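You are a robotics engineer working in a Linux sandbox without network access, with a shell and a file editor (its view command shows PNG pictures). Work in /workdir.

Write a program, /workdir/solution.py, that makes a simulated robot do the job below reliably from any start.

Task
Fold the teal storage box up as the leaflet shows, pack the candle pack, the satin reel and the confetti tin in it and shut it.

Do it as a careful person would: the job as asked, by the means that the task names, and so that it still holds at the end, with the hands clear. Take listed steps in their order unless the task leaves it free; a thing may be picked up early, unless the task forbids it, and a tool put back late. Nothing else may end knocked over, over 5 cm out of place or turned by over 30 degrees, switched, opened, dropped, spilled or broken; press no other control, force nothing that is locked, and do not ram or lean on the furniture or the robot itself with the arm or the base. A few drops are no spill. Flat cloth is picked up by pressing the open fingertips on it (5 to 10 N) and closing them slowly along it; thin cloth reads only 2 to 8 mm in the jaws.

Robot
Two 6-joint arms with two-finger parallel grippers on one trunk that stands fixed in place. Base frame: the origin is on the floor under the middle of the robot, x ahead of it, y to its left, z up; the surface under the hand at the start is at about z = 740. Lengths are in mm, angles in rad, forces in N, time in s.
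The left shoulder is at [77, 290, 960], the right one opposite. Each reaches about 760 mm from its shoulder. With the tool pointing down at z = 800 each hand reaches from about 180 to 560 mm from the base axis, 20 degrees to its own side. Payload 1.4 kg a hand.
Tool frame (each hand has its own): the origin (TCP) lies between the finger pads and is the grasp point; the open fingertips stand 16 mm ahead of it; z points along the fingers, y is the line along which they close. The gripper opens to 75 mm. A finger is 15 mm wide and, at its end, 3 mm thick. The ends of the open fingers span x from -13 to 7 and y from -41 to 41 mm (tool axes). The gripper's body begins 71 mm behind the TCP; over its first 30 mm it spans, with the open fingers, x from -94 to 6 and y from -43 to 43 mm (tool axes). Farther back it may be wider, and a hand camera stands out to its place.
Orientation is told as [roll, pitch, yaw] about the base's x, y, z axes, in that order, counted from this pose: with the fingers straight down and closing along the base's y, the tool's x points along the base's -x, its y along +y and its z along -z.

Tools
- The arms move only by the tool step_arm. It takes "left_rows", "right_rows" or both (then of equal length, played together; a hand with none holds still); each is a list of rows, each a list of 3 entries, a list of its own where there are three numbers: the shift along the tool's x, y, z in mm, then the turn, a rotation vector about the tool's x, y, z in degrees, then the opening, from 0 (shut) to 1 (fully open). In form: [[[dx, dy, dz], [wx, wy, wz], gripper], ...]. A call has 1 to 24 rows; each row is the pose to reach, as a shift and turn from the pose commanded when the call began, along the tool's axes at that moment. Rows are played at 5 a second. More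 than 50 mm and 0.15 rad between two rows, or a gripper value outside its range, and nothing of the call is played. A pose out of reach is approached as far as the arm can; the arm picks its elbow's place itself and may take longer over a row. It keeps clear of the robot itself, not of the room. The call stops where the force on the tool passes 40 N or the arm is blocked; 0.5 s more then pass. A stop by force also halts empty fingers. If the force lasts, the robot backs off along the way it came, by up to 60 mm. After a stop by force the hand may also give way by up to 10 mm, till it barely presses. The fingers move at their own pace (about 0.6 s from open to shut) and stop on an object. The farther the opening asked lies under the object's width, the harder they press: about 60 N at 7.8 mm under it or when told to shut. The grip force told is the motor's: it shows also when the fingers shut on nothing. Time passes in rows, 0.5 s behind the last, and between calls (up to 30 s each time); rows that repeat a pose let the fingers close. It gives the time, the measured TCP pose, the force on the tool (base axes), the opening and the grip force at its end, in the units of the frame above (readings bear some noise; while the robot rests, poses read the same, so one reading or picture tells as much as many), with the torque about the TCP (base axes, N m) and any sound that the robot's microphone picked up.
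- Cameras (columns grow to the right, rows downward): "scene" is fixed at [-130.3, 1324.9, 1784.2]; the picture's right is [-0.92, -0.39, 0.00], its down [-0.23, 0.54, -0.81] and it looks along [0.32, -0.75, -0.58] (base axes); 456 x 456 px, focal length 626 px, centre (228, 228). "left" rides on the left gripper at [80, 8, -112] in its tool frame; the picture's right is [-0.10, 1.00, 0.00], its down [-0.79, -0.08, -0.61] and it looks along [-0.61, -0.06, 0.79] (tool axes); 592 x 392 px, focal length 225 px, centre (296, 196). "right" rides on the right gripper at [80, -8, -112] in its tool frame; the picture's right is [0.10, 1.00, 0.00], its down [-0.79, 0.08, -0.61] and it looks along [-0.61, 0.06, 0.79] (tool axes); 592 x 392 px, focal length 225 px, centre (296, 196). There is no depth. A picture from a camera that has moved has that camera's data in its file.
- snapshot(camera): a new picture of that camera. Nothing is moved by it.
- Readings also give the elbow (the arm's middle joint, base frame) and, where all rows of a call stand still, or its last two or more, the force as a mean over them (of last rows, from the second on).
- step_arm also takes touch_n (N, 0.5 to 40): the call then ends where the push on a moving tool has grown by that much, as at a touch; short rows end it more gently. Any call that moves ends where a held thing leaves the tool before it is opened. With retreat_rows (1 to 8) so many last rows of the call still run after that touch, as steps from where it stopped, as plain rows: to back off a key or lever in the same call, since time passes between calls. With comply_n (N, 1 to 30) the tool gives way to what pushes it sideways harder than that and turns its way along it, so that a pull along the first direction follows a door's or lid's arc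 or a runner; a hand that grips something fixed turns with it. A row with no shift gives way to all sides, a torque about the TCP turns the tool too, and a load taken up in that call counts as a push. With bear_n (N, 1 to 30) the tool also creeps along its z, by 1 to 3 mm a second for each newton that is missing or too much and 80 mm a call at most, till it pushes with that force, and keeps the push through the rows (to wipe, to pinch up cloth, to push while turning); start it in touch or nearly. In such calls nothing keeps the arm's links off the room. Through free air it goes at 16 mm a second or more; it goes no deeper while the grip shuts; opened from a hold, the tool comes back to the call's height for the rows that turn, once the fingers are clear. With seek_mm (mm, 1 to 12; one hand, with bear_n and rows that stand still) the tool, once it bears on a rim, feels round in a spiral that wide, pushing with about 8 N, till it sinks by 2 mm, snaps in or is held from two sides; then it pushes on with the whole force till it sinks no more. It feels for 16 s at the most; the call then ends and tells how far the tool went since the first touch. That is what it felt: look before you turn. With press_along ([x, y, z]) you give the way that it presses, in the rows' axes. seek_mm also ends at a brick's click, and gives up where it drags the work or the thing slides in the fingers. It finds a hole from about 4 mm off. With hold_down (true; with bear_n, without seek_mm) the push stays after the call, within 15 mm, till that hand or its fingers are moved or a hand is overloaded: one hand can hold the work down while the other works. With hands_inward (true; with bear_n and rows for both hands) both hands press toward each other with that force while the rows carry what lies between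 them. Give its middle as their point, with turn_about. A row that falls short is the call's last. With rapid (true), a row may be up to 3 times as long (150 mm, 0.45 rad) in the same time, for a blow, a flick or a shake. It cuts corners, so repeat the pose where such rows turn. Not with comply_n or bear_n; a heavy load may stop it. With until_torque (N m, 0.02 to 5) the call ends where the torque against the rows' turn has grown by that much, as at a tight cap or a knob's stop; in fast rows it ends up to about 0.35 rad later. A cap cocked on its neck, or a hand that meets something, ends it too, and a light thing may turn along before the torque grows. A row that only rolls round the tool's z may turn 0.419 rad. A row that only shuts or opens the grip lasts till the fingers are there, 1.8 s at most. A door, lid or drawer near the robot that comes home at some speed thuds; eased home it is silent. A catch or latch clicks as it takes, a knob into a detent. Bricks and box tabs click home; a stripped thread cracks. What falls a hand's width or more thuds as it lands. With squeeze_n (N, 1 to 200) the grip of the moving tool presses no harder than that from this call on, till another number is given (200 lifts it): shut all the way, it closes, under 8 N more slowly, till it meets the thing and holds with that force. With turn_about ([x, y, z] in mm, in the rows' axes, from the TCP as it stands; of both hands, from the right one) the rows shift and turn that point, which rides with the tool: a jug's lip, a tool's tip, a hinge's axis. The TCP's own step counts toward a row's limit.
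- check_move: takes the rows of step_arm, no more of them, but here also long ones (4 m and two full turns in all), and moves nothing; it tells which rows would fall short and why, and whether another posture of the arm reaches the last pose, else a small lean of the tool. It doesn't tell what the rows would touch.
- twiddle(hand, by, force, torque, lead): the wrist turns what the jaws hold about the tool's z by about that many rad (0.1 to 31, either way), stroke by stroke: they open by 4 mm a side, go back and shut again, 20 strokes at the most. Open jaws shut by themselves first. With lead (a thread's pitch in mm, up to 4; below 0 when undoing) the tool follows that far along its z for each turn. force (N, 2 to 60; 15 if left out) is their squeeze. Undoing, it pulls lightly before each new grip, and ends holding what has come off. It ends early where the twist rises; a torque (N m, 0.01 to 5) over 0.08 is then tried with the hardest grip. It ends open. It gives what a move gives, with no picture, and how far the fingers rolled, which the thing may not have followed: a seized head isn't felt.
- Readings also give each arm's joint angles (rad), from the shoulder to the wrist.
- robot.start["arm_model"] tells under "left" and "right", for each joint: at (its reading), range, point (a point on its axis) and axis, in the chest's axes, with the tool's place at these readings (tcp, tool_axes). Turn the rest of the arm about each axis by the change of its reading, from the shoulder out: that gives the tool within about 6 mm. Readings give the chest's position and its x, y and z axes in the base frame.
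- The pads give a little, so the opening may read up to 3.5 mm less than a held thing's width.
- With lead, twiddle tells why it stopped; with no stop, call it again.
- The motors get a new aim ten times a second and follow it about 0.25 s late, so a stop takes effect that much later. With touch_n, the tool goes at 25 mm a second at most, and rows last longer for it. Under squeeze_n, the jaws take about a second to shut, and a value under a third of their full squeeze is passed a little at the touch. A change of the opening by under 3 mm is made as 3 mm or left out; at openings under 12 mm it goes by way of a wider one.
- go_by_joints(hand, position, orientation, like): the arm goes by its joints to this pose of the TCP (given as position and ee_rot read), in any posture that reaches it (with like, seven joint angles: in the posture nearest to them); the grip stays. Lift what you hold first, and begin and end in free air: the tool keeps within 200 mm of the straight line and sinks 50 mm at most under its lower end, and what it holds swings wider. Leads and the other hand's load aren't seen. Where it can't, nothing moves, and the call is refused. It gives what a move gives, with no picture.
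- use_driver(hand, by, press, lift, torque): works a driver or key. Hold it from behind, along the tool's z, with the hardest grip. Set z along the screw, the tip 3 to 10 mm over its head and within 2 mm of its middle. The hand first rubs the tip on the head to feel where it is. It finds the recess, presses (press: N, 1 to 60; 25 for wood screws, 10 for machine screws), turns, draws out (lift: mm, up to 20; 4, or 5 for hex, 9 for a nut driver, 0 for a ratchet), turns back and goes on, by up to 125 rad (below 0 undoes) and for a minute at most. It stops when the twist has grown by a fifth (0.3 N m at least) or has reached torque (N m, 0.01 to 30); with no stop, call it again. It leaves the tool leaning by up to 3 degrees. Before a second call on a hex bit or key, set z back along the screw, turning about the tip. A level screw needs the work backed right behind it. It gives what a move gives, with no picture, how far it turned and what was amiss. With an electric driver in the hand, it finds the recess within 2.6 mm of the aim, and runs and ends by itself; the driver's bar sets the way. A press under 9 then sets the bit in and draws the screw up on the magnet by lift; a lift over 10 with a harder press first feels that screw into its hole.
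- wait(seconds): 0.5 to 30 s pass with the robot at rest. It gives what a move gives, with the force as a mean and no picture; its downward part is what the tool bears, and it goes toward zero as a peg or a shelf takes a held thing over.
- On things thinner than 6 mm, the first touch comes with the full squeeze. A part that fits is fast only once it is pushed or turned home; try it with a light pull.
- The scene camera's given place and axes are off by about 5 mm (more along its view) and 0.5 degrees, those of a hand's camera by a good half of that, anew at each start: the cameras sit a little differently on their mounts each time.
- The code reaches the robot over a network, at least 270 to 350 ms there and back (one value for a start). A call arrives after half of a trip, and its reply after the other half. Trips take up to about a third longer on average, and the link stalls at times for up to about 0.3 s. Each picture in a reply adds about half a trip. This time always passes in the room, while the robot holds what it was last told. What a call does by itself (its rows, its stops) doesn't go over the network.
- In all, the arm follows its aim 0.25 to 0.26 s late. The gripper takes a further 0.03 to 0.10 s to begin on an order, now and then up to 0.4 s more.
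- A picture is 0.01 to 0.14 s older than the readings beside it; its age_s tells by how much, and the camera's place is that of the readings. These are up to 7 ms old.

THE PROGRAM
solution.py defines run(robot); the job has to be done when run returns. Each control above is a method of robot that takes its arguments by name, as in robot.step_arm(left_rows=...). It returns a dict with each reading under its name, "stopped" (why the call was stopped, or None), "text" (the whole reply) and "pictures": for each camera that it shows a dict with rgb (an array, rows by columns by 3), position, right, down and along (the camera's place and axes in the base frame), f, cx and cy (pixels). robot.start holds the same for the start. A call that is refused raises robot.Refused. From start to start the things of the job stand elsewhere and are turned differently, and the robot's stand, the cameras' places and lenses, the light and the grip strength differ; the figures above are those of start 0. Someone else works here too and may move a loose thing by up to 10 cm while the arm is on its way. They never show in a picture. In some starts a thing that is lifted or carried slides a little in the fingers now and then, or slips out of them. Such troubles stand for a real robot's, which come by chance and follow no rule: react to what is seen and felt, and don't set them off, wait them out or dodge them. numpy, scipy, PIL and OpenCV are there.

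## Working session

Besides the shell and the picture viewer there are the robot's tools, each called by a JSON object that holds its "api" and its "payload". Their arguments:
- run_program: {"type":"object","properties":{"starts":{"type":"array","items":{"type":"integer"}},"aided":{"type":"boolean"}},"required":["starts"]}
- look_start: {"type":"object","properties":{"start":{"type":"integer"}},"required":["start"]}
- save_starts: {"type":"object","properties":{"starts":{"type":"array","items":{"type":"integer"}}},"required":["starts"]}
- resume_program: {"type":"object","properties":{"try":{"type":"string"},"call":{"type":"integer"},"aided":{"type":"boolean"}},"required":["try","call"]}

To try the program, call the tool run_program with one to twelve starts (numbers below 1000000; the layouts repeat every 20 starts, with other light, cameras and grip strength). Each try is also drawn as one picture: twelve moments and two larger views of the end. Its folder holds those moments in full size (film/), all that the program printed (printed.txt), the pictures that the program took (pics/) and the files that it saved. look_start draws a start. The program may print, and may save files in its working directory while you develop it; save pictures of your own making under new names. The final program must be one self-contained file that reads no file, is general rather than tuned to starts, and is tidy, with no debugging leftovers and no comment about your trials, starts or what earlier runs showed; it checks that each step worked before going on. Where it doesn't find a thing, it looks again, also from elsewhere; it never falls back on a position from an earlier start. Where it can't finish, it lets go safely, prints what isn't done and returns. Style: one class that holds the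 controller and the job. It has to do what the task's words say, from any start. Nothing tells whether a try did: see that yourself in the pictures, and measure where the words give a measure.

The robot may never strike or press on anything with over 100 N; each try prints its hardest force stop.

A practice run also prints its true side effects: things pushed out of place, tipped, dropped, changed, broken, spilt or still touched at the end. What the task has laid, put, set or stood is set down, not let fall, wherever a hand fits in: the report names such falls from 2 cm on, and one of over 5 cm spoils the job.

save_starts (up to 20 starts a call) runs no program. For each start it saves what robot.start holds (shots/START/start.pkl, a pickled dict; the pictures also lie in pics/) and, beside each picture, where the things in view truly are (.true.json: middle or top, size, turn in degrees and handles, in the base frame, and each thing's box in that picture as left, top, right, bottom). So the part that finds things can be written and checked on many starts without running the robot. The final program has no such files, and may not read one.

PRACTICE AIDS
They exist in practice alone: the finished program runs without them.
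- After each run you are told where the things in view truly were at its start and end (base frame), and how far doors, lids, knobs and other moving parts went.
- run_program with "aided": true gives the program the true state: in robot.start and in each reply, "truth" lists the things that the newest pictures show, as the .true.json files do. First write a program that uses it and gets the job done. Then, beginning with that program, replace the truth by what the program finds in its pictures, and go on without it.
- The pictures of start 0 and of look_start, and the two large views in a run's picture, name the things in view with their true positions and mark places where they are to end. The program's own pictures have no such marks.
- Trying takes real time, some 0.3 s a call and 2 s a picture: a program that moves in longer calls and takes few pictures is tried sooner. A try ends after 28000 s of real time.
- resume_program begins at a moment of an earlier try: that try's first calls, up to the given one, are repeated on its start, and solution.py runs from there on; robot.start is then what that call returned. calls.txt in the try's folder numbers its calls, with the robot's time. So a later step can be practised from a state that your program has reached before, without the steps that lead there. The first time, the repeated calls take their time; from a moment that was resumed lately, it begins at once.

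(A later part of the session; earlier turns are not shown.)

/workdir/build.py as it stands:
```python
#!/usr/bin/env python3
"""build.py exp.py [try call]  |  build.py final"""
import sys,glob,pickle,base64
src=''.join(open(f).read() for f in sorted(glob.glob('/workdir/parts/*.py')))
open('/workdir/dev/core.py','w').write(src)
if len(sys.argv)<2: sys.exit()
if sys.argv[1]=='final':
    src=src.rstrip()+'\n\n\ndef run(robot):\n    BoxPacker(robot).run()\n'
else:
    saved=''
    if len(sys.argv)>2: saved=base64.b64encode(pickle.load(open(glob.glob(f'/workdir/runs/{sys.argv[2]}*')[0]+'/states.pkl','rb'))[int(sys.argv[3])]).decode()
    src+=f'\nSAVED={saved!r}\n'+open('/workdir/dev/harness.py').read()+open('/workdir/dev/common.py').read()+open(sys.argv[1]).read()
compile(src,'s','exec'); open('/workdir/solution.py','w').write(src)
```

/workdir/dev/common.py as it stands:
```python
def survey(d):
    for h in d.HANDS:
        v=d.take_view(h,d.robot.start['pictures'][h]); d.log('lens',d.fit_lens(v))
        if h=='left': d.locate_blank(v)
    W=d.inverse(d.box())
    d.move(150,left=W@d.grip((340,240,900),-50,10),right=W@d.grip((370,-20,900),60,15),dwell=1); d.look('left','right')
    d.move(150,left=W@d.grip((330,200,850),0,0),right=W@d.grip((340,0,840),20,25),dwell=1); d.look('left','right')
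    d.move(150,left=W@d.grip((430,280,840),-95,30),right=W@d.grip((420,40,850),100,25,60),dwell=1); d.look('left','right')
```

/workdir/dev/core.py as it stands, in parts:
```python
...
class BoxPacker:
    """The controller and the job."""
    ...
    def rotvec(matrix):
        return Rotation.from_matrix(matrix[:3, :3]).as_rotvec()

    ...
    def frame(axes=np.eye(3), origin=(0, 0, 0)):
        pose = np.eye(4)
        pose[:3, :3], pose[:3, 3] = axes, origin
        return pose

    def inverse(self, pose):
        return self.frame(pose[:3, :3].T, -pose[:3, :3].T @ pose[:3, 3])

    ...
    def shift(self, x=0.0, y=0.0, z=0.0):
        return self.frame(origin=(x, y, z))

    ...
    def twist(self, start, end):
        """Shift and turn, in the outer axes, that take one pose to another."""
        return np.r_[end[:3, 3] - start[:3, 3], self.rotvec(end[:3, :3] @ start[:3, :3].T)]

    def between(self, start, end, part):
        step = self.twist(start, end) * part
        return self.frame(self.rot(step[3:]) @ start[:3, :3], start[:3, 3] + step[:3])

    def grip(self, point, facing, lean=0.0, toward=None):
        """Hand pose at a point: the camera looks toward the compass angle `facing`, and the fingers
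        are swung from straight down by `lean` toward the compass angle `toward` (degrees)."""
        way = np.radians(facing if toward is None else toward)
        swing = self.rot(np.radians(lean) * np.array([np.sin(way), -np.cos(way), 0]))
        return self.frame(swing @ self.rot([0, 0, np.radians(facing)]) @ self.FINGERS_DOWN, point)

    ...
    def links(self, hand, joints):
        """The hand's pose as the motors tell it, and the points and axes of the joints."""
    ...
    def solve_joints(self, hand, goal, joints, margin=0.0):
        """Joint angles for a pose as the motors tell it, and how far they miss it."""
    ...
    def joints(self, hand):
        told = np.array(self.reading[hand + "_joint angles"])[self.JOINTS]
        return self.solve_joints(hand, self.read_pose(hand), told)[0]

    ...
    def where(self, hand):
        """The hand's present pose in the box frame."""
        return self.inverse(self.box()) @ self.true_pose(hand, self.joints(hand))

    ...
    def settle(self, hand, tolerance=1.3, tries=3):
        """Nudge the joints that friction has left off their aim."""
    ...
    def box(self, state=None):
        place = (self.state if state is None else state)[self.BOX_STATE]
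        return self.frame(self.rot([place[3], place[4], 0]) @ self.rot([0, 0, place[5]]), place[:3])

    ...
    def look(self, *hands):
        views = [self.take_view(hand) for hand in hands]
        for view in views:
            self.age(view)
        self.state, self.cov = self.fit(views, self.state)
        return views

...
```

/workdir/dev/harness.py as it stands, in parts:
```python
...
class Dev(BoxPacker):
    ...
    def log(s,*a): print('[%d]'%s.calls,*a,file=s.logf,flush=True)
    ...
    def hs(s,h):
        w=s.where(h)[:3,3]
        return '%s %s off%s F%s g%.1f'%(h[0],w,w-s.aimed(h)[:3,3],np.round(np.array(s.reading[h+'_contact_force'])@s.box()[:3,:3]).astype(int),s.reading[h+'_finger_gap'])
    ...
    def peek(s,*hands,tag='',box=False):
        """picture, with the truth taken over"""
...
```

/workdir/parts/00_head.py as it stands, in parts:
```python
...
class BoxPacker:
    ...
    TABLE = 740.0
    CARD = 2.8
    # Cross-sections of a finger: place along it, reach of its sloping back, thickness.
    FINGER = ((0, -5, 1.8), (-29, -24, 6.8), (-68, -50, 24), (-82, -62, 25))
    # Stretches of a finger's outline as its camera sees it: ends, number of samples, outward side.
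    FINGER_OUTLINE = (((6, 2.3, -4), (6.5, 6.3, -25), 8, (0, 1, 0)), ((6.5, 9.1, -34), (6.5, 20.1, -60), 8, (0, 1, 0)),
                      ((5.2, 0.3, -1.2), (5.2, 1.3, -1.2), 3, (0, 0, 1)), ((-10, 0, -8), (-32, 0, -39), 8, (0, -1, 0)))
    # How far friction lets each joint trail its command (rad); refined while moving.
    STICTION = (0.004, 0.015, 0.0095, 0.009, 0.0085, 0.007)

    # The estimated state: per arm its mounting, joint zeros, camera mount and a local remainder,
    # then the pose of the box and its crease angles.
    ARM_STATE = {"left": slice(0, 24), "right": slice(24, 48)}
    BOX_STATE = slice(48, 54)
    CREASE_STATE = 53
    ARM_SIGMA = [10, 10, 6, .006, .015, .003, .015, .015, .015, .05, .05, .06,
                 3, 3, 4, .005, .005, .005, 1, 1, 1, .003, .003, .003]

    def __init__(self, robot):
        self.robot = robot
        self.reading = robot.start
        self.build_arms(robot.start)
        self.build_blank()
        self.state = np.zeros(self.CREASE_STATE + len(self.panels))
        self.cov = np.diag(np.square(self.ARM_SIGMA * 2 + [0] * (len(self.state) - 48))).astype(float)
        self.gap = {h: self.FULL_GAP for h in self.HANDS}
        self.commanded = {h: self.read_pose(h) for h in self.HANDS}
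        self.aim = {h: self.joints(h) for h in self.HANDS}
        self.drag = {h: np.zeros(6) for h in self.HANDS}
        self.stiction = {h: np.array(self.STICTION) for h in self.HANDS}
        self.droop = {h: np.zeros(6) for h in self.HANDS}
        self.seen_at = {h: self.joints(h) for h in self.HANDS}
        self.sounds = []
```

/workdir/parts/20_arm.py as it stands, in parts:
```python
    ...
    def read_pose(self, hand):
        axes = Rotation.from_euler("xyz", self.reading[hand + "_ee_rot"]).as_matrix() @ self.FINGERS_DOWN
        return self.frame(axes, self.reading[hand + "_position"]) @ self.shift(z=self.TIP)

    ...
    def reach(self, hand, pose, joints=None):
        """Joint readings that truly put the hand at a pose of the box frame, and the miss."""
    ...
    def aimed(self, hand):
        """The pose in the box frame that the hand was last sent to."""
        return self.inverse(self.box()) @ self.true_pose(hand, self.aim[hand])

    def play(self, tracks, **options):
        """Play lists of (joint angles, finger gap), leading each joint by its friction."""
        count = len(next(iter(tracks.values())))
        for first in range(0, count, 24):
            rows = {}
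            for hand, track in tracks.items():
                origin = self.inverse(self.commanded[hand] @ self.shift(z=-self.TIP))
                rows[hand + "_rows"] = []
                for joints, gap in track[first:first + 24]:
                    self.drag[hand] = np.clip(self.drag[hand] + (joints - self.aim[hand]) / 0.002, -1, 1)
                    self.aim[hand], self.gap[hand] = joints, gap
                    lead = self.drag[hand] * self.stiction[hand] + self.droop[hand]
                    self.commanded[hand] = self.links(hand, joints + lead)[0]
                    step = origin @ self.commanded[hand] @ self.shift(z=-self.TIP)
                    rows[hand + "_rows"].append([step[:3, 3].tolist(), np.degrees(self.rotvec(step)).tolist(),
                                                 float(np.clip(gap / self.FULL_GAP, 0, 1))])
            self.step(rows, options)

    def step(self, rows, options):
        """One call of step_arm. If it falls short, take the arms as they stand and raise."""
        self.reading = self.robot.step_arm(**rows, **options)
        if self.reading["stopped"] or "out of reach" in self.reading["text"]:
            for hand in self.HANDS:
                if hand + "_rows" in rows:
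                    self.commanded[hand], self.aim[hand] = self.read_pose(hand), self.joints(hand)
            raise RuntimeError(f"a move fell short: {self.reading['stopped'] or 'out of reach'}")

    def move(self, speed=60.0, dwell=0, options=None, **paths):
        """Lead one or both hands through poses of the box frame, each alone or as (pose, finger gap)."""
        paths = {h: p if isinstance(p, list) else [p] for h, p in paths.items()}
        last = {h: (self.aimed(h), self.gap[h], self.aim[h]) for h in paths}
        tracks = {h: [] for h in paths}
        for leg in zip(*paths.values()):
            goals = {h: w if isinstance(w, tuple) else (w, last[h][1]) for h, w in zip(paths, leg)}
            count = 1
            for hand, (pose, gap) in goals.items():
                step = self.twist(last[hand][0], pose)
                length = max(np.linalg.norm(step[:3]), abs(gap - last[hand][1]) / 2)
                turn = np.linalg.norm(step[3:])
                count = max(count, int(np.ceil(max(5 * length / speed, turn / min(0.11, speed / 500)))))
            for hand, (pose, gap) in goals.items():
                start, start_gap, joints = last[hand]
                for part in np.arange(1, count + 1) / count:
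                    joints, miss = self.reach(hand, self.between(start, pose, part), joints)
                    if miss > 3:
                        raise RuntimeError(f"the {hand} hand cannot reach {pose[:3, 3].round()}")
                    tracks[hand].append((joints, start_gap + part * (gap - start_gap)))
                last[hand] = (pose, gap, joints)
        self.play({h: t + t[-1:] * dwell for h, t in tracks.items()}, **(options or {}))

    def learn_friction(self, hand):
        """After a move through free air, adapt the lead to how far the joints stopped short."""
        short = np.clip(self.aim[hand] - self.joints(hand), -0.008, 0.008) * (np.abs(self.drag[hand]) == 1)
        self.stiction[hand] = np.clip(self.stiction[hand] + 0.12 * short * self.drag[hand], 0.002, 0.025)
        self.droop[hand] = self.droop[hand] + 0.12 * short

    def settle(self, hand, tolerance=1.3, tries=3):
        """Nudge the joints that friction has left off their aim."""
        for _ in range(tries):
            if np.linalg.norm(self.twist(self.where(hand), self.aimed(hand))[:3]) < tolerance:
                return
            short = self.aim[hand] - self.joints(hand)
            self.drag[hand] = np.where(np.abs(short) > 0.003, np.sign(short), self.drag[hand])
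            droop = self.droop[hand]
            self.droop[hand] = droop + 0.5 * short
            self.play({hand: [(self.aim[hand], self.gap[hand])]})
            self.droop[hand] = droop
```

```bash
cd /workdir && ./L 0
```

```text
/workdir/runs/011_start2
[0] lens True
[0] lens True
[3] look [('l', 333, 414), ('r', 296, 387)] box 400,170,741 y-90  | TRUE box 401,171,741 y-90 t0
[6] look [('l', 284, 339), ('r', 385, 518)] box 398,170,741 y-90  | TRUE box 401,171,741 y-90 t0
[9] look [('l', 356, 469), ('r', 343, 450)] box 399,169,741 y-90  | TRUE box 401,171,741 y-90 t0
[10]  box 401,171,741 y-90 t0 | l [-118.8   20.2   98.3] off[ 0.8 -0.2 -0.6] F[ 1 -4  1] g74.9
[13] look [('l', 153, 189)] box 398,168,741 y-90  | TRUE box 402,172,741 y-90 t0
[13] r [73.3 11.   6. ] off[-1.7  1.  14. ] F[-1  1  5] g59.0
[16]  box 402,172,741 y-90 t0 | l [ -51.7 -121.9    2.4] off[ -6.7 -22.    4.8] F[  2 -10  22] g20.8 | r [72.8 11.   5.6] off[-2.2  1.  13.6] F[ 2 -2  6] g59.0
[19]  box 402,173,741 y-90 t0 | l [ -43.6 -102.6   12.8] off[ 1.4 -2.6 -0.2] F[ 1  0 -1] g20.3 | r [72.8 10.7  5.8] off[-2.2  0.7 13.8] F[ 3 -2  8] g59.0
[22]  box 402,173,741 y-90 t0 | l [-42.6 -89.   25.4] off[2.4 0.2 0.3] F[ 0 -1 -1] g20.3 | r [72.7 10.7  5.8] off[-2.3  0.7 13.8] F[ 1 -2  7] g59.0
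[25]  box 402,173,741 y-90 t0 | l [-43.2 -75.   37.7] off[1.8 0.1 1.4] F[-1 -3  0] g20.3 | r [72.7 10.7  5.8] off[-2.3  0.7 13.8] F[ 2 -2  8] g59.0
[27] back box 402,173,741 y-90 t0 | l [-46.1 -97.9  19.1] off[-1.  -2.2 -1.3] F[-1  0  2] g20.3
[30] 90 box 408,172,741 y-89 t0 | l [-47.2 -71.4  45.9] off[ -2.2 -24.9  -2.1] F[ 0 -8  2] g20.0 | r [71.8 18.1  6.2] off[-3.2  8.1 14.2] F[3 1 4] g58.8
[32] back box 408,173,741 y-89 t0 | l [-45.9 -96.9  21.9] off[-0.9 -4.7 -1.8] F[0 1 2] g20.3
[33] !! None ['left hand out of reach, approached as far as the arm can: row 15 (row 15: the arm would meet the other arm; short by 4.0 mm and 0.0 rad)']
[33] d.move(40,left=[P(48,a,max(L-max(a-60,0),0)) for a in np.arange(top,prev,-10)[::-1]]); d.peek('left','right',tag=top) / self.play({h: t + t[-1:] * dwell for h, t in tracks.items()}, **(options or {})) / s.keep(); return super().play(*a,**k) / self.step(rows, options) / r=super().step(*a,**k); s.keep(); return r / raise RuntimeError(f"a move fell short: {self.reading['stopped'] or 'out of reach'}") / RuntimeError: a move fell short: out of reach
[33] end 49.0 cpu 3
```

```bash
cd /workdir && cat > tmp/kp.py <<'E'
import pickle,glob,sys,numpy as np
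sys.path.insert(0,'dev'); from core import BoxPacker
np.set_printoptions(precision=3,suppress=True,linewidth=200)
X=[];Y=[]
for f in sorted(glob.glob('runs/*/states.pkl')):
    if f<'runs/010': continue
    S=pickle.load(open(f,'rb')); last=None
    for k,v in S.items():
        b=BoxPacker.__new__(BoxPacker); b.__dict__.update(pickle.loads(v)); b.reading=b.last_reading
        if 'out of reach' in b.reading['text'] or b.reading['time_s']==last or k==0: continue
        last=b.reading['time_s']
        for h in b.HANDS:
            q=b.joints(h); qc=b.solve_joints(h,b.commanded[h],q)[0]
            pose,P,A=b.links(h,q); tcp=(pose@b.shift(z=-16))[:3,3]
            tau=np.cross(A,tcp-P)@np.array(b.reading[h+'_contact_force'])/1000+A@np.array(b.reading[h+'_torque'])
            X.append(qc-q);Y.append(-tau)
            if len(sys.argv)>1: print(f[5:8],k,h[0],(qc-q)*1000,-tau)
X=np.array(X);Y=np.array(Y)
for j in range(6):
    p=np.polyfit(X[:,j],Y[:,j],1); print(j,p,np.std(np.polyval(p,X[:,j])-Y[:,j]),np.std(Y[:,j]))
E
python3 tmp/kp.py v | tail -32
```

```text
010 11 l [  4.129   9.36    2.899 -15.594   9.344   9.882] [-0.109  0.092  0.098 -0.031 -0.025  0.086]
010 11 r [ -3.741  15.317   5.326 -10.529  -6.993   6.957] [ 0.264  0.814  1.315  0.782 -0.116  0.102]
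011 1 l [ -8.974 -14.179  11.575 -11.181 -12.706 -12.121] [-0.236  0.317  0.874  0.466  0.086 -0.02 ]
011 1 r [  6.069   8.548  -5.124 -14.636  -6.778  -2.666] [ 0.354 -0.478 -1.283 -0.976 -0.203 -0.067]
011 4 l [ 2.54   5.821 -1.627 -0.628  7.748  9.54 ] [-0.091 -0.055 -0.58  -0.487  0.129  0.027]
011 4 r [ 4.781 17.089  5.02  -6.016  8.753  3.522] [ 0.086  0.706  0.569  0.129 -0.056  0.05 ]
011 7 l [ -7.037  15.28  -12.028  12.476  -9.957 -10.681] [-0.329 -0.185 -1.123 -0.874  0.048 -0.168]
011 7 r [ -5.019  12.49   -8.657   4.257 -10.884  -5.991] [-0.164  0.144 -0.409 -0.403  0.032 -0.076]
011 11 l [ 3.412  9.925  5.471 -8.297 10.962  8.01 ] [-0.067  0.287  0.161 -0.103 -0.018  0.007]
011 11 r [-4.107 14.598 -6.07  -7.411 -9.672  6.806] [-0.151 -0.12  -0.923 -0.739  0.113 -0.126]
011 12 l [ 1.737  9.495  1.467 -4.612 10.061  4.361] [ 0.248  0.317 -0.12  -0.252 -0.324  0.044]
011 12 r [ -0.463  43.793  11.562 -29.774   2.395   4.744] [ 0.005  2.474  1.609  0.452  0.19  -0.05 ]
011 14 l [ -25.18    46.027   -0.849 -123.552    4.364  -27.812] [-1.328  2.985 -0.442 -1.667  0.121 -0.25 ]
011 14 r [ -0.094  42.582  10.967 -26.279   5.251   4.245] [-0.18   2.261  0.424 -0.443  0.29  -0.147]
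011 17 l [ -2.717  -8.382 -12.671   3.875   8.215  -8.451] [-0.187 -0.219 -0.062  0.015  0.235 -0.015]
011 17 r [  0.678  42.722  10.737 -26.898   9.207   5.084] [ 0.32   3.359  1.168 -0.147  0.178 -0.101]
011 20 l [ -2.866  -8.554 -13.164  17.076   3.727  -9.036] [-0.166 -0.427 -0.499 -0.169  0.184 -0.083]
011 20 r [  0.33   42.919  10.197 -25.627   8.085   2.825] [-0.251  3.244  1.346  0.024  0.293 -0.124]
011 23 l [-4.909  8.859 -6.23   3.284 -2.07  -9.597] [-0.012 -0.251 -0.92  -0.488  0.043 -0.126]
011 23 r [  0.809  43.64    7.932 -22.585   9.585   2.525] [-0.346  3.235  1.161 -0.091  0.349 -0.146]
011 26 l [  0.765   8.756  10.456 -15.928   6.493   7.38 ] [ 0.232  0.323  0.111 -0.102 -0.256  0.082]
011 26 r [  1.145  42.36   10.746 -25.642  11.289   3.421] [-0.151  2.961  0.992 -0.155  0.245 -0.103]
011 28 l [-21.582  21.281 -36.5   -47.716  14.702  10.555] [-0.962 -0.104 -2.117 -1.412  0.332  0.02 ]
011 28 r [  9.079  38.222  12.264   0.76    6.328 -14.08 ] [ 1.343  1.249  0.132 -0.507 -0.004 -0.353]
011 31 l [ -3.4    11.901   4.882 -16.156   8.018  -1.557] [ 0.148  0.532  0.618  0.143 -0.237  0.157]
011 31 r [  8.95   39.367   9.293   5.128   6.888 -11.36 ] [ 0.292  2.435  0.701 -0.244  0.227 -0.154]
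0 [48.043  0.019] 0.2522950356447771 0.42712228099666494
1 [60.065 -0.245] 0.6699133619975478 1.249635016515798
2 [70.248  0.006] 0.4989030950292006 0.9172377557492679
3 [ 6.646 -0.214] 0.5121384659945988 0.5372931587053005
4 [4.34  0.048] 0.17100699690968016 0.17490577852425696
5 [ 7.718 -0.047] 0.0863665495156239 0.11058267896469544
```

```bash
cd /workdir && python3 - <<'E'
import re
p='parts/20_arm.py'; s=open(p).read()
a=s.index('    def play(self'); b=s.index('    def step(self')
s=s[:a]+'''    def yielding(self, hand, joints, force):
        """How far the joints give way when the fingertips push with a force of the box frame."""
        pose, points, axes = self.links(hand, joints)
        return np.cross(axes, pose[:3, 3] - points) @ (self.box()[:3, :3] @ force) / self.STIFFNESS

    def play(self, tracks, **options):
        """Play lists of (joint angles, finger gap, force), leading each joint by its friction and load."""
        count = len(next(iter(tracks.values())))
        for first in range(0, count, 24):
            rows = {}
            for hand, track in tracks.items():
                origin = self.inverse(self.commanded[hand] @ self.shift(z=-self.TIP))
                rows[hand + "_rows"] = []
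                for joints, gap, force in track[first:first + 24]:
                    self.drag[hand] = np.clip(self.drag[hand] + (joints - self.aim[hand]) / 0.002, -1, 1)
                    self.aim[hand], self.gap[hand], self.push[hand] = joints, gap, force
                    lead = self.drag[hand] * self.stiction[hand] + self.droop[hand] + self.yielding(hand, joints, force)
                    self.commanded[hand] = self.links(hand, joints + lead)[0]
                    step = origin @ self.commanded[hand] @ self.shift(z=-self.TIP)
                    rows[hand + "_rows"].append([step[:3, 3].tolist(), np.degrees(self.rotvec(step)).tolist(),
                                                 float(np.clip(gap / self.FULL_GAP, 0, 1))])
            self.step(rows, options)

'''+s[b:]
a=s.index('    def move(self'); b=s.index('    def learn_friction')
s=s[:a]+'''    def move(self, speed=60.0, dwell=0, options=None, **paths):
        """Lead one or both hands through poses of the box frame; a finger gap and a force may go with each."""
        paths = {h: p if isinstance(p, list) else [p] for h, p in paths.items()}
        last = {h: (self.aimed(h), self.gap[h], self.push[h], self.aim[h]) for h in paths}
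        tracks = {h: [] for h in paths}
        for leg in zip(*paths.values()):
            goals, count = {}, 1
            for hand, goal in zip(paths, leg):
                goal = goal if isinstance(goal, tuple) else (goal,)
                pose, gap, force = goals[hand] = goal + (None, last[hand][1], np.zeros(3))[len(goal):]
                step, strain = self.twist(last[hand][0], pose), np.linalg.norm((force - last[hand][2]) * (1, 1, 0.3))
                length = max(np.linalg.norm(step[:3]) + 3 * strain, abs(gap - last[hand][1]) / 2)
                turn = np.linalg.norm(step[3:]) + 0.02 * strain
                count = max(count, int(np.ceil(max(5 * length / speed, turn / min(0.11, speed / 500)))))
            for hand, (pose, gap, force) in goals.items():
                start, start_gap, start_force, joints = last[hand]
                for part in np.arange(1, count + 1) / count:
                    joints, miss = self.reach(hand, self.between(start, pose, part), joints)
                    if miss > 3:
                        raise RuntimeError(f"the {hand} hand cannot reach {pose[:3, 3].round()}")
                    tracks[hand].append((joints, start_gap + part * (gap - start_gap), start_force + part * (force - start_force)))
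                last[hand] = (pose, gap, np.array(force, float), joints)
        self.play({h: t + t[-1:] * dwell for h, t in tracks.items()}, **(options or {}))

'''+s[b:]
s=s.replace("self.play({hand: [(self.aim[hand], self.gap[hand])]})","self.play({hand: [(self.aim[hand], self.gap[hand], self.push[hand])]})")
s=s.replace("self.commanded[hand], self.aim[hand] = self.read_pose(hand), self.joints(hand)","self.commanded[hand], self.aim[hand], self.push[hand] = self.read_pose(hand), self.joints(hand), np.zeros(3)")
open(p,'w').write(s)
p='parts/00_head.py'; s=open(p).read()
s=s.replace("0.0085, 0.007)\n","0.0085, 0.007)\n    STIFFNESS = np.array([75, 75, 75, 11, 10, 10]) * 1000.0\n")
s=s.replace("        self.drag =","        self.push = {h: np.zeros(3) for h in self.HANDS}\n        self.drag =")
open(p,'w').write(s)
p='parts/45_lens.py'; s=open(p).read()
s=re.sub(r'        self.lens_res.*\n','',s); open(p,'w').write(s)
E
./build.py; cat > tmp/off.py <<'E'
import pickle,sys,types,numpy as np
sys.path.insert(0,'/workdir/dev'); from core import BoxPacker
np.set_printoptions(precision=2,suppress=True,linewidth=200)
def mk(x=400,y=145,yaw=-90,start=2,cls=BoxPacker):
    r=types.SimpleNamespace(start=pickle.load(open(f'/workdir/shots/{start}/start.pkl','rb')))
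    b=cls(r); b.state[b.BOX_STATE]=(x,y,740,0,0,np.radians(yaw)); return b
E
cat > tmp/r1.py <<'E'
from off import *
b=mk()
def rng(h,pt,facing,toward):
    out=[]
    for l in range(-90,91,5):
        g=b.grip(pt,facing,l,toward); q=b.aim[h]; a=b.aimed(h)
        for t in np.linspace(0,1,5)[1:]: q,m=b.reach(h,b.between(a,g,t),q)
        if m<3: out.append(l)
    return (min(out),max(out),len(out)*5-5) if out else None
for h in b.HANDS:
  for name,pt in (('front',(0,-85,10)),('back',(0,85,10)),('left',(-120,0,10)),('right',(120,0,10)),('lid',(0,200,10)),('lidup',(0,60,170))):
    print(h,name,*['f%d/t%d %s'%(f,t,rng(h,pt,f,t)) for f,t in ((0,90),(180,90),(90,90),(90,0),(0,0),(180,0))])
E
cd tmp && python3 r1.py
```

```text
left front f0/t90 (-40, 70, 110) f180/t90 (-45, 10, 55) f90/t90 (-40, 65, 105) f90/t0 (-50, 85, 135) f0/t0 (-55, 80, 135) f180/t0 (-5, 90, 95)
left back f0/t90 (-15, 75, 90) f180/t90 (-15, 65, 80) f90/t90 (-5, 75, 80) f90/t0 (-20, 85, 105) f0/t0 (-25, 80, 105) f180/t0 (-25, 85, 110)
left left f0/t90 (-35, 55, 90) f180/t90 (-35, 50, 85) f90/t90 (-30, 60, 90) f90/t0 (-65, 75, 140) f0/t0 (-65, 55, 120) f180/t0 (-40, 75, 115)
left right f0/t90 (-15, 80, 95) f180/t90 (-25, 70, 5) f90/t90 (-15, 80, 95) f90/t0 (-20, 85, 105) f0/t0 (-20, 85, 105) f180/t0 (30, 50, 20)
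left lid f0/t90 (10, 85, 75) f180/t90 (5, 80, 75) f90/t90 (20, 85, 65) f90/t0 None f0/t0 (40, 65, 25) f180/t0 (25, 35, 10)
left lidup f0/t90 (0, 85, 85) f180/t90 (-5, 80, 85) f90/t90 (0, 85, 85) f90/t0 (0, 80, 80) f0/t0 (-10, 80, 90) f180/t0 (-15, 85, 100)
right front f0/t90 (85, 85, 0) f180/t90 (10, 85, 75) f90/t90 (0, 90, 90) f90/t0 (-85, 0, 85) f0/t0 None f180/t0 (-80, -5, 75)
right back f0/t90 (75, 90, 15) f180/t90 (45, 90, 45) f90/t90 (40, 90, 50) f90/t0 (-90, -45, 45) f0/t0 None f180/t0 (-90, -35, 55)
right left f0/t90 (85, 90, 5) f180/t90 None f90/t90 (80, 85, 5) f90/t0 (-90, -45, 45) f0/t0 None f180/t0 (-90, -45, 45)
right right f0/t90 (75, 80, 5) f180/t90 (-10, 85, 95) f90/t90 (-10, 85, 95) f90/t0 (-85, 10, 95) f0/t0 None f180/t0 (-85, 10, 95)
right lid f0/t90 (65, 90, 25) f180/t90 None f90/t90 (65, 90, 25) f90/t0 None f0/t0 None f180/t0 None
right lidup f0/t90 (75, 90, 15) f180/t90 (50, 90, 40) f90/t90 (45, 90, 45) f90/t0 (-90, -45, 45) f0/t0 None f180/t0 (-90, -40, 50)
```

```bash
cd /workdir && cat > dev/e1.py <<'E'
def experiment(d):
    survey(d); d.peek("left",box=True)
    A=np.array
    def B(roll,gap,dz=0,fz=-8):
        return (d.grip((-55,-53,2.8+dz),0,-(roll-2.5),90)@d.shift(y=-gap/2),gap,A([0,0,fz]))
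    H=lambda z:d.grip((110,0,z),180,35)
    S=lambda dz,gap,fz:(d.grip((-55,-85,1.4+dz),0,2.5,90),gap,A([0,0,fz]))
    d.move(120,left=S(30,75,0),right=(H(60),60)); d.look('left')
    d.move(40,left=[S(0,75,0),S(0,75,-8)]); d.peek('left')
    d.move(15,left=S(0,61,-8)); d.peek('left','right',box=True)
    d.move(15,left=[B(8,60),B(15,59)]); d.peek('left','right')
    d.move(25,left=[B(25,58),B(35,57)]); d.peek('left','right')
    d.move(25,left=[B(35,70)]); d.peek('left','right',tag='open')
    d.reading=d.robot.wait(seconds=10); d.peek('left',tag='wait')
E
./build.py dev/e1.py
```

```text
(no output)
```

{"api": "run_program", "payload": {"starts": [2], "aided": true}}

```text
start 2: the program ran to its end; ended at 20 s after 13 calls; force stops 0; side effects: none; picture: runs/012_start2/film.png
truly, at the start (base frame, mm): teal storage box middle [401.0, 171.0, 741.0], turned -90.0 degrees; candle pack middle [532.0, -176.0, 753.0], turned -81.0 degrees; teal storage box inside top [405.0, 171.0, 743.0], turned -90.0 degrees; satin reel middle [438.0, -186.0, 754.0], turned -94.0 degrees; confetti tin middle [358.0, -194.0, 754.0], turned -74.0 degrees; teal storage box front wall middle [314.0, 170.0, 741.0], turned to 0.0 degrees (shut 90.0, open 0.0); teal storage box right front ear middle [316.0, 55.0, 741.0], turned to -0.0 degrees (shut 90.0, open 0.0); teal storage box right outer wall middle [402.0, 47.0, 741.0], turned to -0.0 degrees (shut 90.0, open 0.0); teal storage box right wall top middle [402.0, 13.0, 741.0], turned to 0.0 degrees (shut 90.0, open 0.0); teal storage box left front ear middle [315.0, 285.0, 741.0], turned to -0.0 degrees (shut 90.0, open 0.0); teal storage box right inner wall middle [402.0, -21.0, 741.0], turned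 to 0.0 degrees (shut 90.0, open 0.0); teal storage box back wall middle [488.0, 171.0, 741.0], turned to -0.0 degrees (shut 90.0, open 0.0); teal storage box right back ear middle [487.0, 56.0, 741.0], turned to 0.0 degrees (shut 90.0, open 0.0); teal storage box left outer wall middle [400.0, 295.0, 741.0], turned to -0.0 degrees (shut 90.0, open 0.0); parts tray middle [453.0, -184.0, 745.0], turned -84.0 degrees; teal storage box left wall top middle [400.0, 328.0, 741.0], turned to 0.0 degrees (shut 90.0, open 0.0)
truly, at the end (base frame, mm): teal storage box middle [401.0, 171.0, 741.0], turned -90.0 degrees; candle pack middle [532.0, -176.0, 753.0], turned -81.0 degrees; teal storage box inside top [405.0, 171.0, 743.0], turned -90.0 degrees; teal storage box front wall middle [314.0, 170.0, 741.0], turned to 0.0 degrees (shut 90.0, open 0.0); teal storage box left front ear middle [315.0, 285.0, 741.0], turned to -0.0 degrees (shut 90.0, open 0.0); teal storage box right outer wall middle [402.0, 47.0, 741.0], turned to -0.0 degrees (shut 90.0, open 0.0); teal storage box right wall top middle [402.0, 13.0, 741.0], turned to 0.0 degrees (shut 90.0, open 0.0); teal storage box right inner wall middle [402.0, -21.0, 741.0], turned to 0.0 degrees (shut 90.0, open 0.0); teal storage box right back ear middle [487.0, 56.0, 741.0], turned to 0.0 degrees (shut 90.0, open 0.0); teal storage box right front ear middle [316.0, 55.0, 741.0], turned to -0.0 degrees (shut 90.0, open 0.0); teal storage box left outer wall middle [400.0, 295.0, 741.0], turned to -0.0 degrees (shut 90.0, open 0.0); teal storage box left wall top middle [400.0, 328.0, 741.0], turned to 0.0 degrees (shut 90.0, open 0.0); teal storage box back wall middle [488.0, 171.0, 741.0], turned to -0.0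 degrees (shut 90.0, open 0.0); teal storage box left inner wall middle [400.0, 362.0, 741.0], turned to 0.0 degrees (shut 90.0, open 0.0); teal storage box left back ear middle [486.0, 286.0, 741.0], turned to 0.0 degrees (shut 90.0, open 0.0); teal storage box right lid wing middle [575.0, 67.0, 741.0], turned to 0.0 degrees (shut 90.0, open 0.0)
truly, parts that move: teal storage box front wall turns from 90 (shut) to 0 (open) degrees: 0 at the start, 0 to 0 on the way, 0 at the end; teal storage box right front ear turns from 90 (shut) to 0 (open) degrees: -0 at the start, -0 to -0 on the way, -0 at the end; teal storage box right outer wall turns from 90 (shut) to 0 (open) degrees: -0 at the start, -0 to -0 on the way, -0 at the end; teal storage box right wall top turns from 90 (shut) to 0 (open) degrees: 0 at the start, 0 to 0 on the way, 0 at the end; teal storage box left front ear turns from 90 (shut) to 0 (open) degrees: -0 at the start, -0 to -0 on the way, -0 at the end; teal storage box right inner wall turns from 90 (shut) to 0 (open) degrees: 0 at the start, 0 to 0 on the way, 0 at the end; teal storage box back wall turns from 90 (shut) to 0 (open) degrees: -0 at the start, -0 to -0 on the way, -0 at the end; teal storage box right back ear turns from 90 (shut) to 0 (open) degrees: 0 at the start, 0 to 0 on the way, 0 at the end
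```

```bash
cd /workdir && ./L 0 | tail -n +7
```

```text
[10]  box 401,171,741 y-90 t0 | l [-119.2   21.    98.3] off[ 0.2  0.1 -0.7] F[ 1 -4  0] g74.9
[12] look [('l', 161, 182)] box 398,168,741 y-90  | TRUE box 401,171,741 y-90 t0
[13] !! None ['left hand out of reach, approached as far as the arm can: row 3 (row 3: the arm would meet the other arm; short by 4.0 mm and 0.0 rad)']
[13] d.move(40,left=[S(0,75,0),S(0,75,-8)]); d.peek('left') / self.play({h: t + t[-1:] * dwell for h, t in tracks.items()}, **(options or {})) / s.keep(); return super().play(*a,**k) / self.step(rows, options) / r=super().step(*a,**k); s.keep(); return r / raise RuntimeError(f"a move fell short: {self.reading['stopped'] or 'out of reach'}") / RuntimeError: a move fell short: out of reach
[13] end 19.4 cpu 2
```

```bash
cd /workdir && sed -i 's/H=lambda z:d.grip((110,0,z),180,35)/H=lambda z:d.grip((200,-20,z),180,35)/' dev/e1.py && cat >> dev/e1.py <<'E'
    r=d.robot.check_move(right_rows=[[[-100,0,60],[0,0,0],1],[[-200,0,120],[0,0,0],1]]); d.log({k:v for k,v in r.items() if not k.startswith(('left','right'))})
E
./build.py dev/e1.py
```

```text
(no output)
```

{"api": "run_program", "payload": {"starts": [2], "aided": true}}

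```text
start 2: the program ran to its end; ended at 45 s after 29 calls; force stops 0; side effects: box is still touched; box front is still touched; picture: runs/013_start2/film.png
truly, at the start (base frame, mm): teal storage box middle [401.0, 171.0, 741.0], turned -90.0 degrees; candle pack middle [532.0, -176.0, 753.0], turned -81.0 degrees; teal storage box inside top [405.0, 171.0, 743.0], turned -90.0 degrees; satin reel middle [438.0, -186.0, 754.0], turned -94.0 degrees; confetti tin middle [358.0, -194.0, 754.0], turned -74.0 degrees; teal storage box front wall middle [314.0, 170.0, 741.0], turned to 0.0 degrees (shut 90.0, open 0.0); teal storage box right front ear middle [316.0, 55.0, 741.0], turned to -0.0 degrees (shut 90.0, open 0.0); teal storage box right outer wall middle [402.0, 47.0, 741.0], turned to -0.0 degrees (shut 90.0, open 0.0); teal storage box right wall top middle [402.0, 13.0, 741.0], turned to 0.0 degrees (shut 90.0, open 0.0); teal storage box left front ear middle [315.0, 285.0, 741.0], turned to -0.0 degrees (shut 90.0, open 0.0); teal storage box right inner wall middle [402.0, -21.0, 741.0], turned to 0.0 degrees (shut 90.0, open 0.0); teal storage box back wall middle [488.0, 171.0, 741.0], turned to -0.0 degrees (shut 90.0, open 0.0); teal storage box right back ear middle [487.0, 56.0, 741.0], turned to 0.0 degrees (shut 90.0, open 0.0); teal storage box left outer wall middle [400.0, 295.0, 741.0], turned to -0.0 degrees (shut 90.0, open 0.0); parts tray middle [453.0, -184.0, 745.0], turned -84.0 degrees; teal storage box left wall top middle [400.0, 328.0, 741.0], turned to 0.0 degrees (shut 90.0, open 0.0)
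truly, at the end (base frame, mm): teal storage box middle [401.0, 170.0, 742.0], turned -90.0 degrees; candle pack middle [532.0, -176.0, 753.0], turned -81.0 degrees; teal storage box inside top [405.0, 170.0, 743.0], turned -90.0 degrees; confetti tin middle [358.0, -194.0, 754.0], turned -74.0 degrees; teal storage box front wall middle [314.0, 170.0, 742.0], turned to 0.0 degrees (shut 90.0, open 0.0); teal storage box left front ear middle [314.0, 285.0, 742.0], turned to 0.2 degrees (shut 90.0, open 0.0); teal storage box right inner wall middle [402.0, -21.0, 742.0], turned to -0.0 degrees (shut 90.0, open 0.0); teal storage box right wall top middle [402.0, 13.0, 742.0], turned to -0.0 degrees (shut 90.0, open 0.0); teal storage box left outer wall middle [400.0, 294.0, 742.0], turned to 0.1 degrees (shut 90.0, open 0.0); teal storage box right outer wall middle [402.0, 46.0, 742.0], turned to 0.0 degrees (shut 90.0, open 0.0); teal storage box right front ear middle [316.0, 55.0, 742.0], turned to 0.0 degrees (shut 90.0, open 0.0); teal storage box left wall top middle [399.0, 328.0, 742.0], turned to 0.0 degrees (shut 90.0, open 0.0); teal storage box right back ear middle [487.0, 56.0, 742.0], turned to 0.0 degrees (shut 90.0, open 0.0); teal storage box left inner wall middle [399.0, 361.0, 742.0], turned to -0.0 degrees (shut 90.0, open 0.0); teal storage box left back ear middle [485.0, 286.0, 742.0], turned to 0.0 degrees (shut 90.0, open 0.0); teal storage box back wall middle [488.0, 171.0, 742.0], turned to -0.0 degrees (shut 90.0, open 0.0)
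truly, parts that move: teal storage box front wall turns from 90 (shut) to 0 (open) degrees: 0 at the start, 0 to 0.4 on the way, 0 at the end; teal storage box right front ear turns from 90 (shut) to 0 (open) degrees: -0 at the start, -0 to -0 on the way, 0 at the end; teal storage box right outer wall turns from 90 (shut) to 0 (open) degrees: -0 at the start, -0 to 0.1 on the way, 0 at the end; teal storage box right wall top turns from 90 (shut) to 0 (open) degrees: 0 at the start, 0 to 0 on the way, -0 at the end; teal storage box left front ear turns from 90 (shut) to 0 (open) degrees: -0 at the start, -0 to 0.2 on the way, 0.2 at the end; teal storage box right inner wall turns from 90 (shut) to 0 (open) degrees: 0 at the start, 0 to 0 on the way, -0 at the end; teal storage box back wall turns from 90 (shut) to 0 (open) degrees: -0 at the start, -0 to -0 on the way, -0 at the end; teal storage box right back ear turns from 90 (shut) to 0 (open) degrees: 0 at the start, 0 to 0 on the way, 0 at the end
```

```bash
cd /workdir && ./L 0 | tail -n +7
```

```text
[10]  box 401,171,741 y-90 t0 | l [-119.    20.5   98. ] off[ 0.6 -0.2 -0.9] F[ 2 -7  1] g74.9
[12] look [('l', 163, 184)] box 398,169,741 y-90  | TRUE box 401,171,741 y-90 t0
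[14]  box 401,171,741 y-90 t0 | l [-55.4 -89.6  -0.2] off[-0.4 -4.6 -1.6] F[-1  1 11] g74.9
[17]  box 399,171,742 y-90 t0 | l [-54.4 -88.2  -0.4] off[-0.2 -4.3 -1.8] F[-1 -1 11] g61.9 | r [200.6 -19.   59.8] off[ 0.1 -1.1 -0.2] F[-2  3 -1] g59.3
[20]  box 401,170,742 y-90 t0 | l [-56.2 -87.2   8.1] off[-1.2 -5.4 -1. ] F[-1 -4  9] g58.5 | r [200.8 -19.1  59.9] off[ 0.3 -1.2 -0.1] F[-2  2  0] g59.3
[23]  box 401,170,742 y-90 t0 | l [-56.3 -82.9  18.6] off[-1.3 -5.9  0.5] F[ 0 -2  8] g58.5 | r [200.8 -19.2  59.9] off[ 0.3 -1.2 -0.1] F[-2  3 -1] g59.3
[26] open box 401,170,742 y-90 t0 | l [-54.9 -87.4  22.1] off[ 0.2 -4.9  0.5] F[1 4 5] g69.7 | r [200.9 -19.2  59.9] off[ 0.4 -1.2 -0.1] F[-1  3  0] g59.3
[28] wait box 401,170,742 y-90 t0 | l [-54.9 -87.5  21.8] off[ 0.1 -5.   0.2] F[0 2 5] g69.7
[29] !! None ['right hand would fall short: row 1, 2 (row 1: the arm would meet the other arm; short by 20.0 mm and 0.0 rad; no clear posture reaches the last pose from here)']
[29] {'stopped': None, 'text': 'right hand would fall short: row 1, 2 (row 1: the arm would meet the other arm; short by 20.0 mm and 0.0 rad; no clear posture reaches the last pose from here)', 'truth': [{'name': 'teal storage box', 'centre': [401.0, 170.0, 742.0], 'size': [186.0, 113.0, 3.0], 'yaw': -90.0, 'tilt': 0, 'foot_top_z': [740.0, 743.0]}, {'name': 'candle pack', 'centre': [532.0, -176.0, 753.0], 'size': [50.0, 80.0, 18.0], 'yaw': -81.0, 'tilt': 0, 'foot_top_z': [744.0, 762.0]}, {'name': 'teal storage box inside', 'top': [405.0, 170.0, 743.0], 'size': [142.0, 86.0], 'yaw': -90.0}, {'name': 'satin reel', 'centre': [438.0, -186.0, 754.0], 'size': [48.0, 48.0, 20.0], 'yaw': -94.0, 'tilt': 0, 'foot_top_z': [744.0, 764.0]}, {'name': 'confetti tin', 'centre': [358.0, -194.0, 754.0], 'size': [48.0, 48.0, 20.0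], 'yaw': -74.0, 'tilt': 0, 'foot_top_z': [744.0, 764.0]}, {'name': 'teal storage box front wall', 'centre': [314.0, 170.0, 742.0], 'moves': 'turns', 'axis': [-0.01, 1.0, 0.0], 'pivot': [344.0, 170.0, 741.0], 'now': 0.0, 'shut_open': [90.0, 0.0]}, {'name': 'teal storage box left front ear', 'centre': [314.0, 285.0, 742.0], 'handles': [[318.0, 304.0, 742.0]], 'moves': 'turns', 'axis': [1.0, 0.01, 0.0], 'pivot': [312.0, 260.0, 742.0], 'now': 0.2, 'shut_open': [90.0, 0.0]}, {'name': 'teal storage box right inner wall', 'centre': [402.0, -21.0, 742.0], 'handles': [[402.0, -43.0, 742.0]], 'moves': 'turns', 'axis': [-1.0, -0.01, 0.0], 'pivot': [402.0, 9.0, 742.0], 'now': -0.0, 'shut_open': [90.0, 0.0]}, {'name': 'teal storage box right wall top', 'centre': [402.0, 13.0, 742.0], 'moves': 'turns', 'axis': [-1.0, -0.01, 0.0], 'pivot': [402.0, 16.0, 742.0], 'now': -0.0, 'shut_open': [90.0, 0.0]}, {'name': 'teal storage box left outer wall', 'centre': [400.0, 294.0, 742.0], 'moves': 'turns', 'axis': [1.0, 0.01, 0.0], 'pivot': [400.0, 264.0, 742.0], 'now': 0.1, 'shut_open': [90.0, 0.0]}, {'name': 'teal storage box right outer wall', 'centre': [402.0, 46.0, 742.0], 'moves': 'turns', 'axis': [-1.0, -0.01, 0.0], 'pivot': [401.0, 77.0, 742.0], 'now': 0.0, 'shut_open': [90.0, 0.0]}, {'name': 'teal storage box right front ear', 'centre': [316.0, 55.0, 742.0], 'handles': [[320.0, 35.0, 742.0]], 'moves': 'turns', 'axis': [-1.0, -0.01, 0.0], 'pivot': [314.0, 80.0, 742.0], 'now': 0.0, 'shut_open': [90.0, 0.0]}, {'name': 'teal storage box left wall top', 'centre': [399.0, 328.0, 742.0], 'moves': 'turns', 'axis': [1.0, 0.01, 0.0], 'pivot': [399.0, 325.0, 742.0], 'now': 0.0, 'shut_open': [90.0, 0.0]}, {'name': 'teal storage box right back ear', 'centre': [487.0, 56.0, 742.0], 'handles': [[484.0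, 37.0, 742.0]], 'moves': 'turns', 'axis': [-1.0, -0.01, 0.0], 'pivot': [489.0, 81.0, 742.0], 'now': 0.0, 'shut_open': [90.0, 0.0]}, {'name': 'teal storage box left inner wall', 'centre': [399.0, 361.0, 742.0], 'handles': [[399.0, 384.0, 742.0]], 'moves': 'turns', 'axis': [1.0, 0.01, 0.0], 'pivot': [399.0, 331.0, 742.0], 'now': -0.0, 'shut_open': [90.0, 0.0]}, {'name': 'teal storage box left back ear', 'centre': [485.0, 286.0, 742.0], 'handles': [[481.0, 305.0, 742.0]], 'moves': 'turns', 'axis': [1.0, 0.01, 0.0], 'pivot': [488.0, 261.0, 742.0], 'now': 0.0, 'shut_open': [90.0, 0.0]}], 'pictures': {}}
[29] end 43.8 cpu 3
```

```bash
cd /workdir && cat > dev/e1.py <<'E'
def experiment(d):
    A=np.array
    def B(roll,gap,dz=0,fz=-8):
        return (d.grip((-55,Y,2.0+dz),0,-(roll-2.5),90)@d.shift(y=-gap/2),gap,A([0,0,fz]))
    S=lambda dz,gap,fz:(d.grip((-55,-83,1.4+dz),0,2.5,90),gap,A([0,0,fz]))
    d.move(40,left=S(5,75,0)); d.log(d.hs('left')); d.settle('left',0.8); d.log(d.hs('left'))
    d.move(20,left=S(-3,75,0)); d.log(d.hs('left'))
    d.move(20,left=S(-1,75,-8)); d.peek('left')
    d.move(15,left=S(-1,65,-8)); d.peek('left','right')
    Y=d.where('left')[1,3]+d.reading['left_finger_gap']/2; d.log(Y)
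    d.move(15,left=[B(8,64),B(15,62)]); d.peek('left','right')
    d.move(25,left=[B(25,61),B(35,59)]); d.peek('left','right')
    d.move(25,left=[B(35,72)]); d.peek('left','right',tag='open')
    d.reading=d.robot.wait(seconds=10); d.peek('left',tag='wait')
E
./build.py dev/e1.py 013 12
```

```text
(no output)
```

{"api": "resume_program", "payload": {"try": "013_start2", "call": 12, "aided": true}}

```text
start 2: the program ran to its end; ended at 49 s after 20 calls; force stops 0; side effects: box is still touched; picture: runs/014_start2/film.png
truly, at the start (base frame, mm): teal storage box middle [401.0, 171.0, 741.0], turned -90.0 degrees; candle pack middle [532.0, -176.0, 753.0], turned -81.0 degrees; teal storage box inside top [405.0, 171.0, 743.0], turned -90.0 degrees; satin reel middle [438.0, -186.0, 754.0], turned -94.0 degrees; confetti tin middle [358.0, -194.0, 754.0], turned -74.0 degrees; teal storage box front wall middle [314.0, 170.0, 741.0], turned to 0.0 degrees (shut 90.0, open 0.0); teal storage box right front ear middle [316.0, 55.0, 741.0], turned to -0.0 degrees (shut 90.0, open 0.0); teal storage box right outer wall middle [402.0, 47.0, 741.0], turned to -0.0 degrees (shut 90.0, open 0.0); teal storage box right wall top middle [402.0, 13.0, 741.0], turned to 0.0 degrees (shut 90.0, open 0.0); teal storage box left front ear middle [315.0, 285.0, 741.0], turned to -0.0 degrees (shut 90.0, open 0.0); teal storage box right inner wall middle [402.0, -21.0, 741.0], turned to 0.0 degrees (shut 90.0, open 0.0); teal storage box back wall middle [488.0, 171.0, 741.0], turned to -0.0 degrees (shut 90.0, open 0.0); teal storage box right back ear middle [487.0, 56.0, 741.0], turned to 0.0 degrees (shut 90.0, open 0.0); teal storage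 box left outer wall middle [400.0, 295.0, 741.0], turned to -0.0 degrees (shut 90.0, open 0.0); parts tray middle [453.0, -184.0, 745.0], turned -84.0 degrees; teal storage box left wall top middle [400.0, 328.0, 741.0], turned to 0.0 degrees (shut 90.0, open 0.0)
truly, at the end (base frame, mm): teal storage box middle [399.0, 170.0, 742.0], turned -89.0 degrees; candle pack middle [532.0, -176.0, 753.0], turned -81.0 degrees; teal storage box inside top [403.0, 170.0, 743.0], turned -89.0 degrees; confetti tin middle [358.0, -194.0, 754.0], turned -74.0 degrees; teal storage box front wall middle [312.0, 170.0, 742.0], turned to 0.1 degrees (shut 90.0, open 0.0); teal storage box left front ear middle [312.0, 284.0, 742.0], turned to 0.0 degrees (shut 90.0, open 0.0); teal storage box right inner wall middle [401.0, -21.0, 742.0], turned to -0.0 degrees (shut 90.0, open 0.0); teal storage box right wall top middle [400.0, 13.0, 742.0], turned to -0.0 degrees (shut 90.0, open 0.0); teal storage box left outer wall middle [397.0, 294.0, 742.0], turned to 0.0 degrees (shut 90.0, open 0.0); teal storage box right outer wall middle [400.0, 46.0, 742.0], turned to 0.0 degrees (shut 90.0, open 0.0); teal storage box left wall top middle [397.0, 328.0, 742.0], turned to -0.0 degrees (shut 90.0, open 0.0); teal storage box right front ear middle [314.0, 55.0, 742.0], turned to -0.0 degrees (shut 90.0, open 0.0); teal storage box right back ear middle [486.0, 56.0, 742.0], turned to 0.0 degrees (shut 90.0, open 0.0); teal storage box left inner wall middle [397.0, 362.0, 742.0], turned to -0.0 degrees (shut 90.0, open 0.0); teal storage box left back ear middle [483.0, 286.0, 742.0], turned to 0.0 degrees (shut 90.0, open 0.0); teal storage box back wall middle [486.0, 171.0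, 742.0], turned to -0.0 degrees (shut 90.0, open 0.0)
truly, parts that move: teal storage box front wall turns from 90 (shut) to 0 (open) degrees: 0 at the start, 0 to 0.1 on the way, 0.1 at the end; teal storage box right front ear turns from 90 (shut) to 0 (open) degrees: -0 at the start, -0 to -0 on the way, -0 at the end; teal storage box right outer wall turns from 90 (shut) to 0 (open) degrees: -0 at the start, -0 to -0 on the way, 0 at the end; teal storage box right wall top turns from 90 (shut) to 0 (open) degrees: 0 at the start, 0 to 0 on the way, -0 at the end; teal storage box left front ear turns from 90 (shut) to 0 (open) degrees: -0 at the start, -0 to -0 on the way, 0 at the end; teal storage box right inner wall turns from 90 (shut) to 0 (open) degrees: 0 at the start, 0 to 0 on the way, -0 at the end; teal storage box back wall turns from 90 (shut) to 0 (open) degrees: -0 at the start, -0 to -0 on the way, -0 at the end; teal storage box right back ear turns from 90 (shut) to 0 (open) degrees: 0 at the start, 0 to 0 on the way, 0 at the end
```

```bash
cd /workdir && ./L 0
```

```text
/workdir/runs/014_start2
[13] l [-56.1 -86.4   5.1] off[-1.1 -3.4 -1.3] F[ 0 -1  2] g74.9
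[15] l [-54.9 -83.5   6.2] off[ 0.1 -0.5 -0.2] F[ 1  2 -2] g74.9
[16] l [-56.8 -87.5   0.4] off[-1.8 -4.4  2. ] F[-2 -2  9] g74.9
[18]  box 401,171,741 y-90 t0 | l [-55.8 -88.    0.2] off[-0.8 -5.  -0.2] F[-1  1  4] g74.9
[21]  box 399,171,742 y-90 t0 | l [-55.3 -88.    0.2] off[-0.3 -5.  -0.2] F[ 0 -1  6] g65.0 | r [200.2 -21.3  59.8] off[ 0.2 -1.1 -0.2] F[-2  3 -1] g59.3
[21] -55.50514268332665
[24]  box 399,171,742 y-89 t0 | l [-56.5 -86.2   8.1] off[-1.5 -0.5 -0.6] F[-2 -3  8] g61.6 | r [200.4 -21.5  59.8] off[ 0.4 -1.3 -0.2] F[-1  2 -1] g59.3
[27]  box 399,170,742 y-89 t0 | l [-57.1 -80.8  18.9] off[-2.1 -0.4  1.1] F[-1 -4  9] g58.0 | r [200.5 -21.6  59.8] off[ 0.5 -1.4 -0.2] F[-2  3 -1] g59.3
[30] open box 399,170,742 y-89 t0 | l [-55.1 -85.9  22.3] off[-0.1 -0.1  0.9] F[0 3 8] g71.2 | r [200.6 -21.6  59.9] off[ 0.6 -1.4 -0.1] F[-2  3 -1] g59.3
[32] wait box 399,170,742 y-89 t0 | l [-55.1 -86.1  22.3] off[-0.1 -0.3  0.9] F[0 2 7] g71.2
[32] end 48.3 cpu 1
```

```bash
cd /workdir && cat > dev/e1.py <<'E'
def experiment(d):
    A=np.array
    L=15
    def P(r,a,F=0,Ft=0,lean=L,dz=0,g=20):
        a=np.radians(a); u=A([0,-np.cos(a),np.sin(a)]); t=A([0,np.sin(a),np.cos(a)])
        return (d.grip(A([-70,-56.5,dz])+r*u,0,lean,90)@d.shift(y=g/2),g,-F*u+Ft*t)
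    H=lambda z,f=0:(d.grip((135,-10,z),180,40),60,A([0,0,-f]))
    d.move(60,left=[P(69,0,dz=20),P(69,0,dz=5)],right=[H(20),H(0)])
    d.move(20,left=P(69,0,dz=-1),right=H(0,12)); d.log(d.hs('left'),d.hs('right'))
    d.move(20,left=P(61,0,4,-1,dz=-0.5)); d.peek('left','right')
    d.move(15,left=[P(61,10,4),P(61,20,4)]); d.peek('left','right')
    d.move(15,left=[P(61,30,3),P(61,45,2)]); d.peek('left','right')
    d.move(15,left=[P(70,45,0)]); d.peek('left','right',tag='free')
    d.reading=d.robot.wait(seconds=10); d.peek('left',tag='wait')
E
./build.py dev/e1.py 013 12
```

```text
(no output)
```

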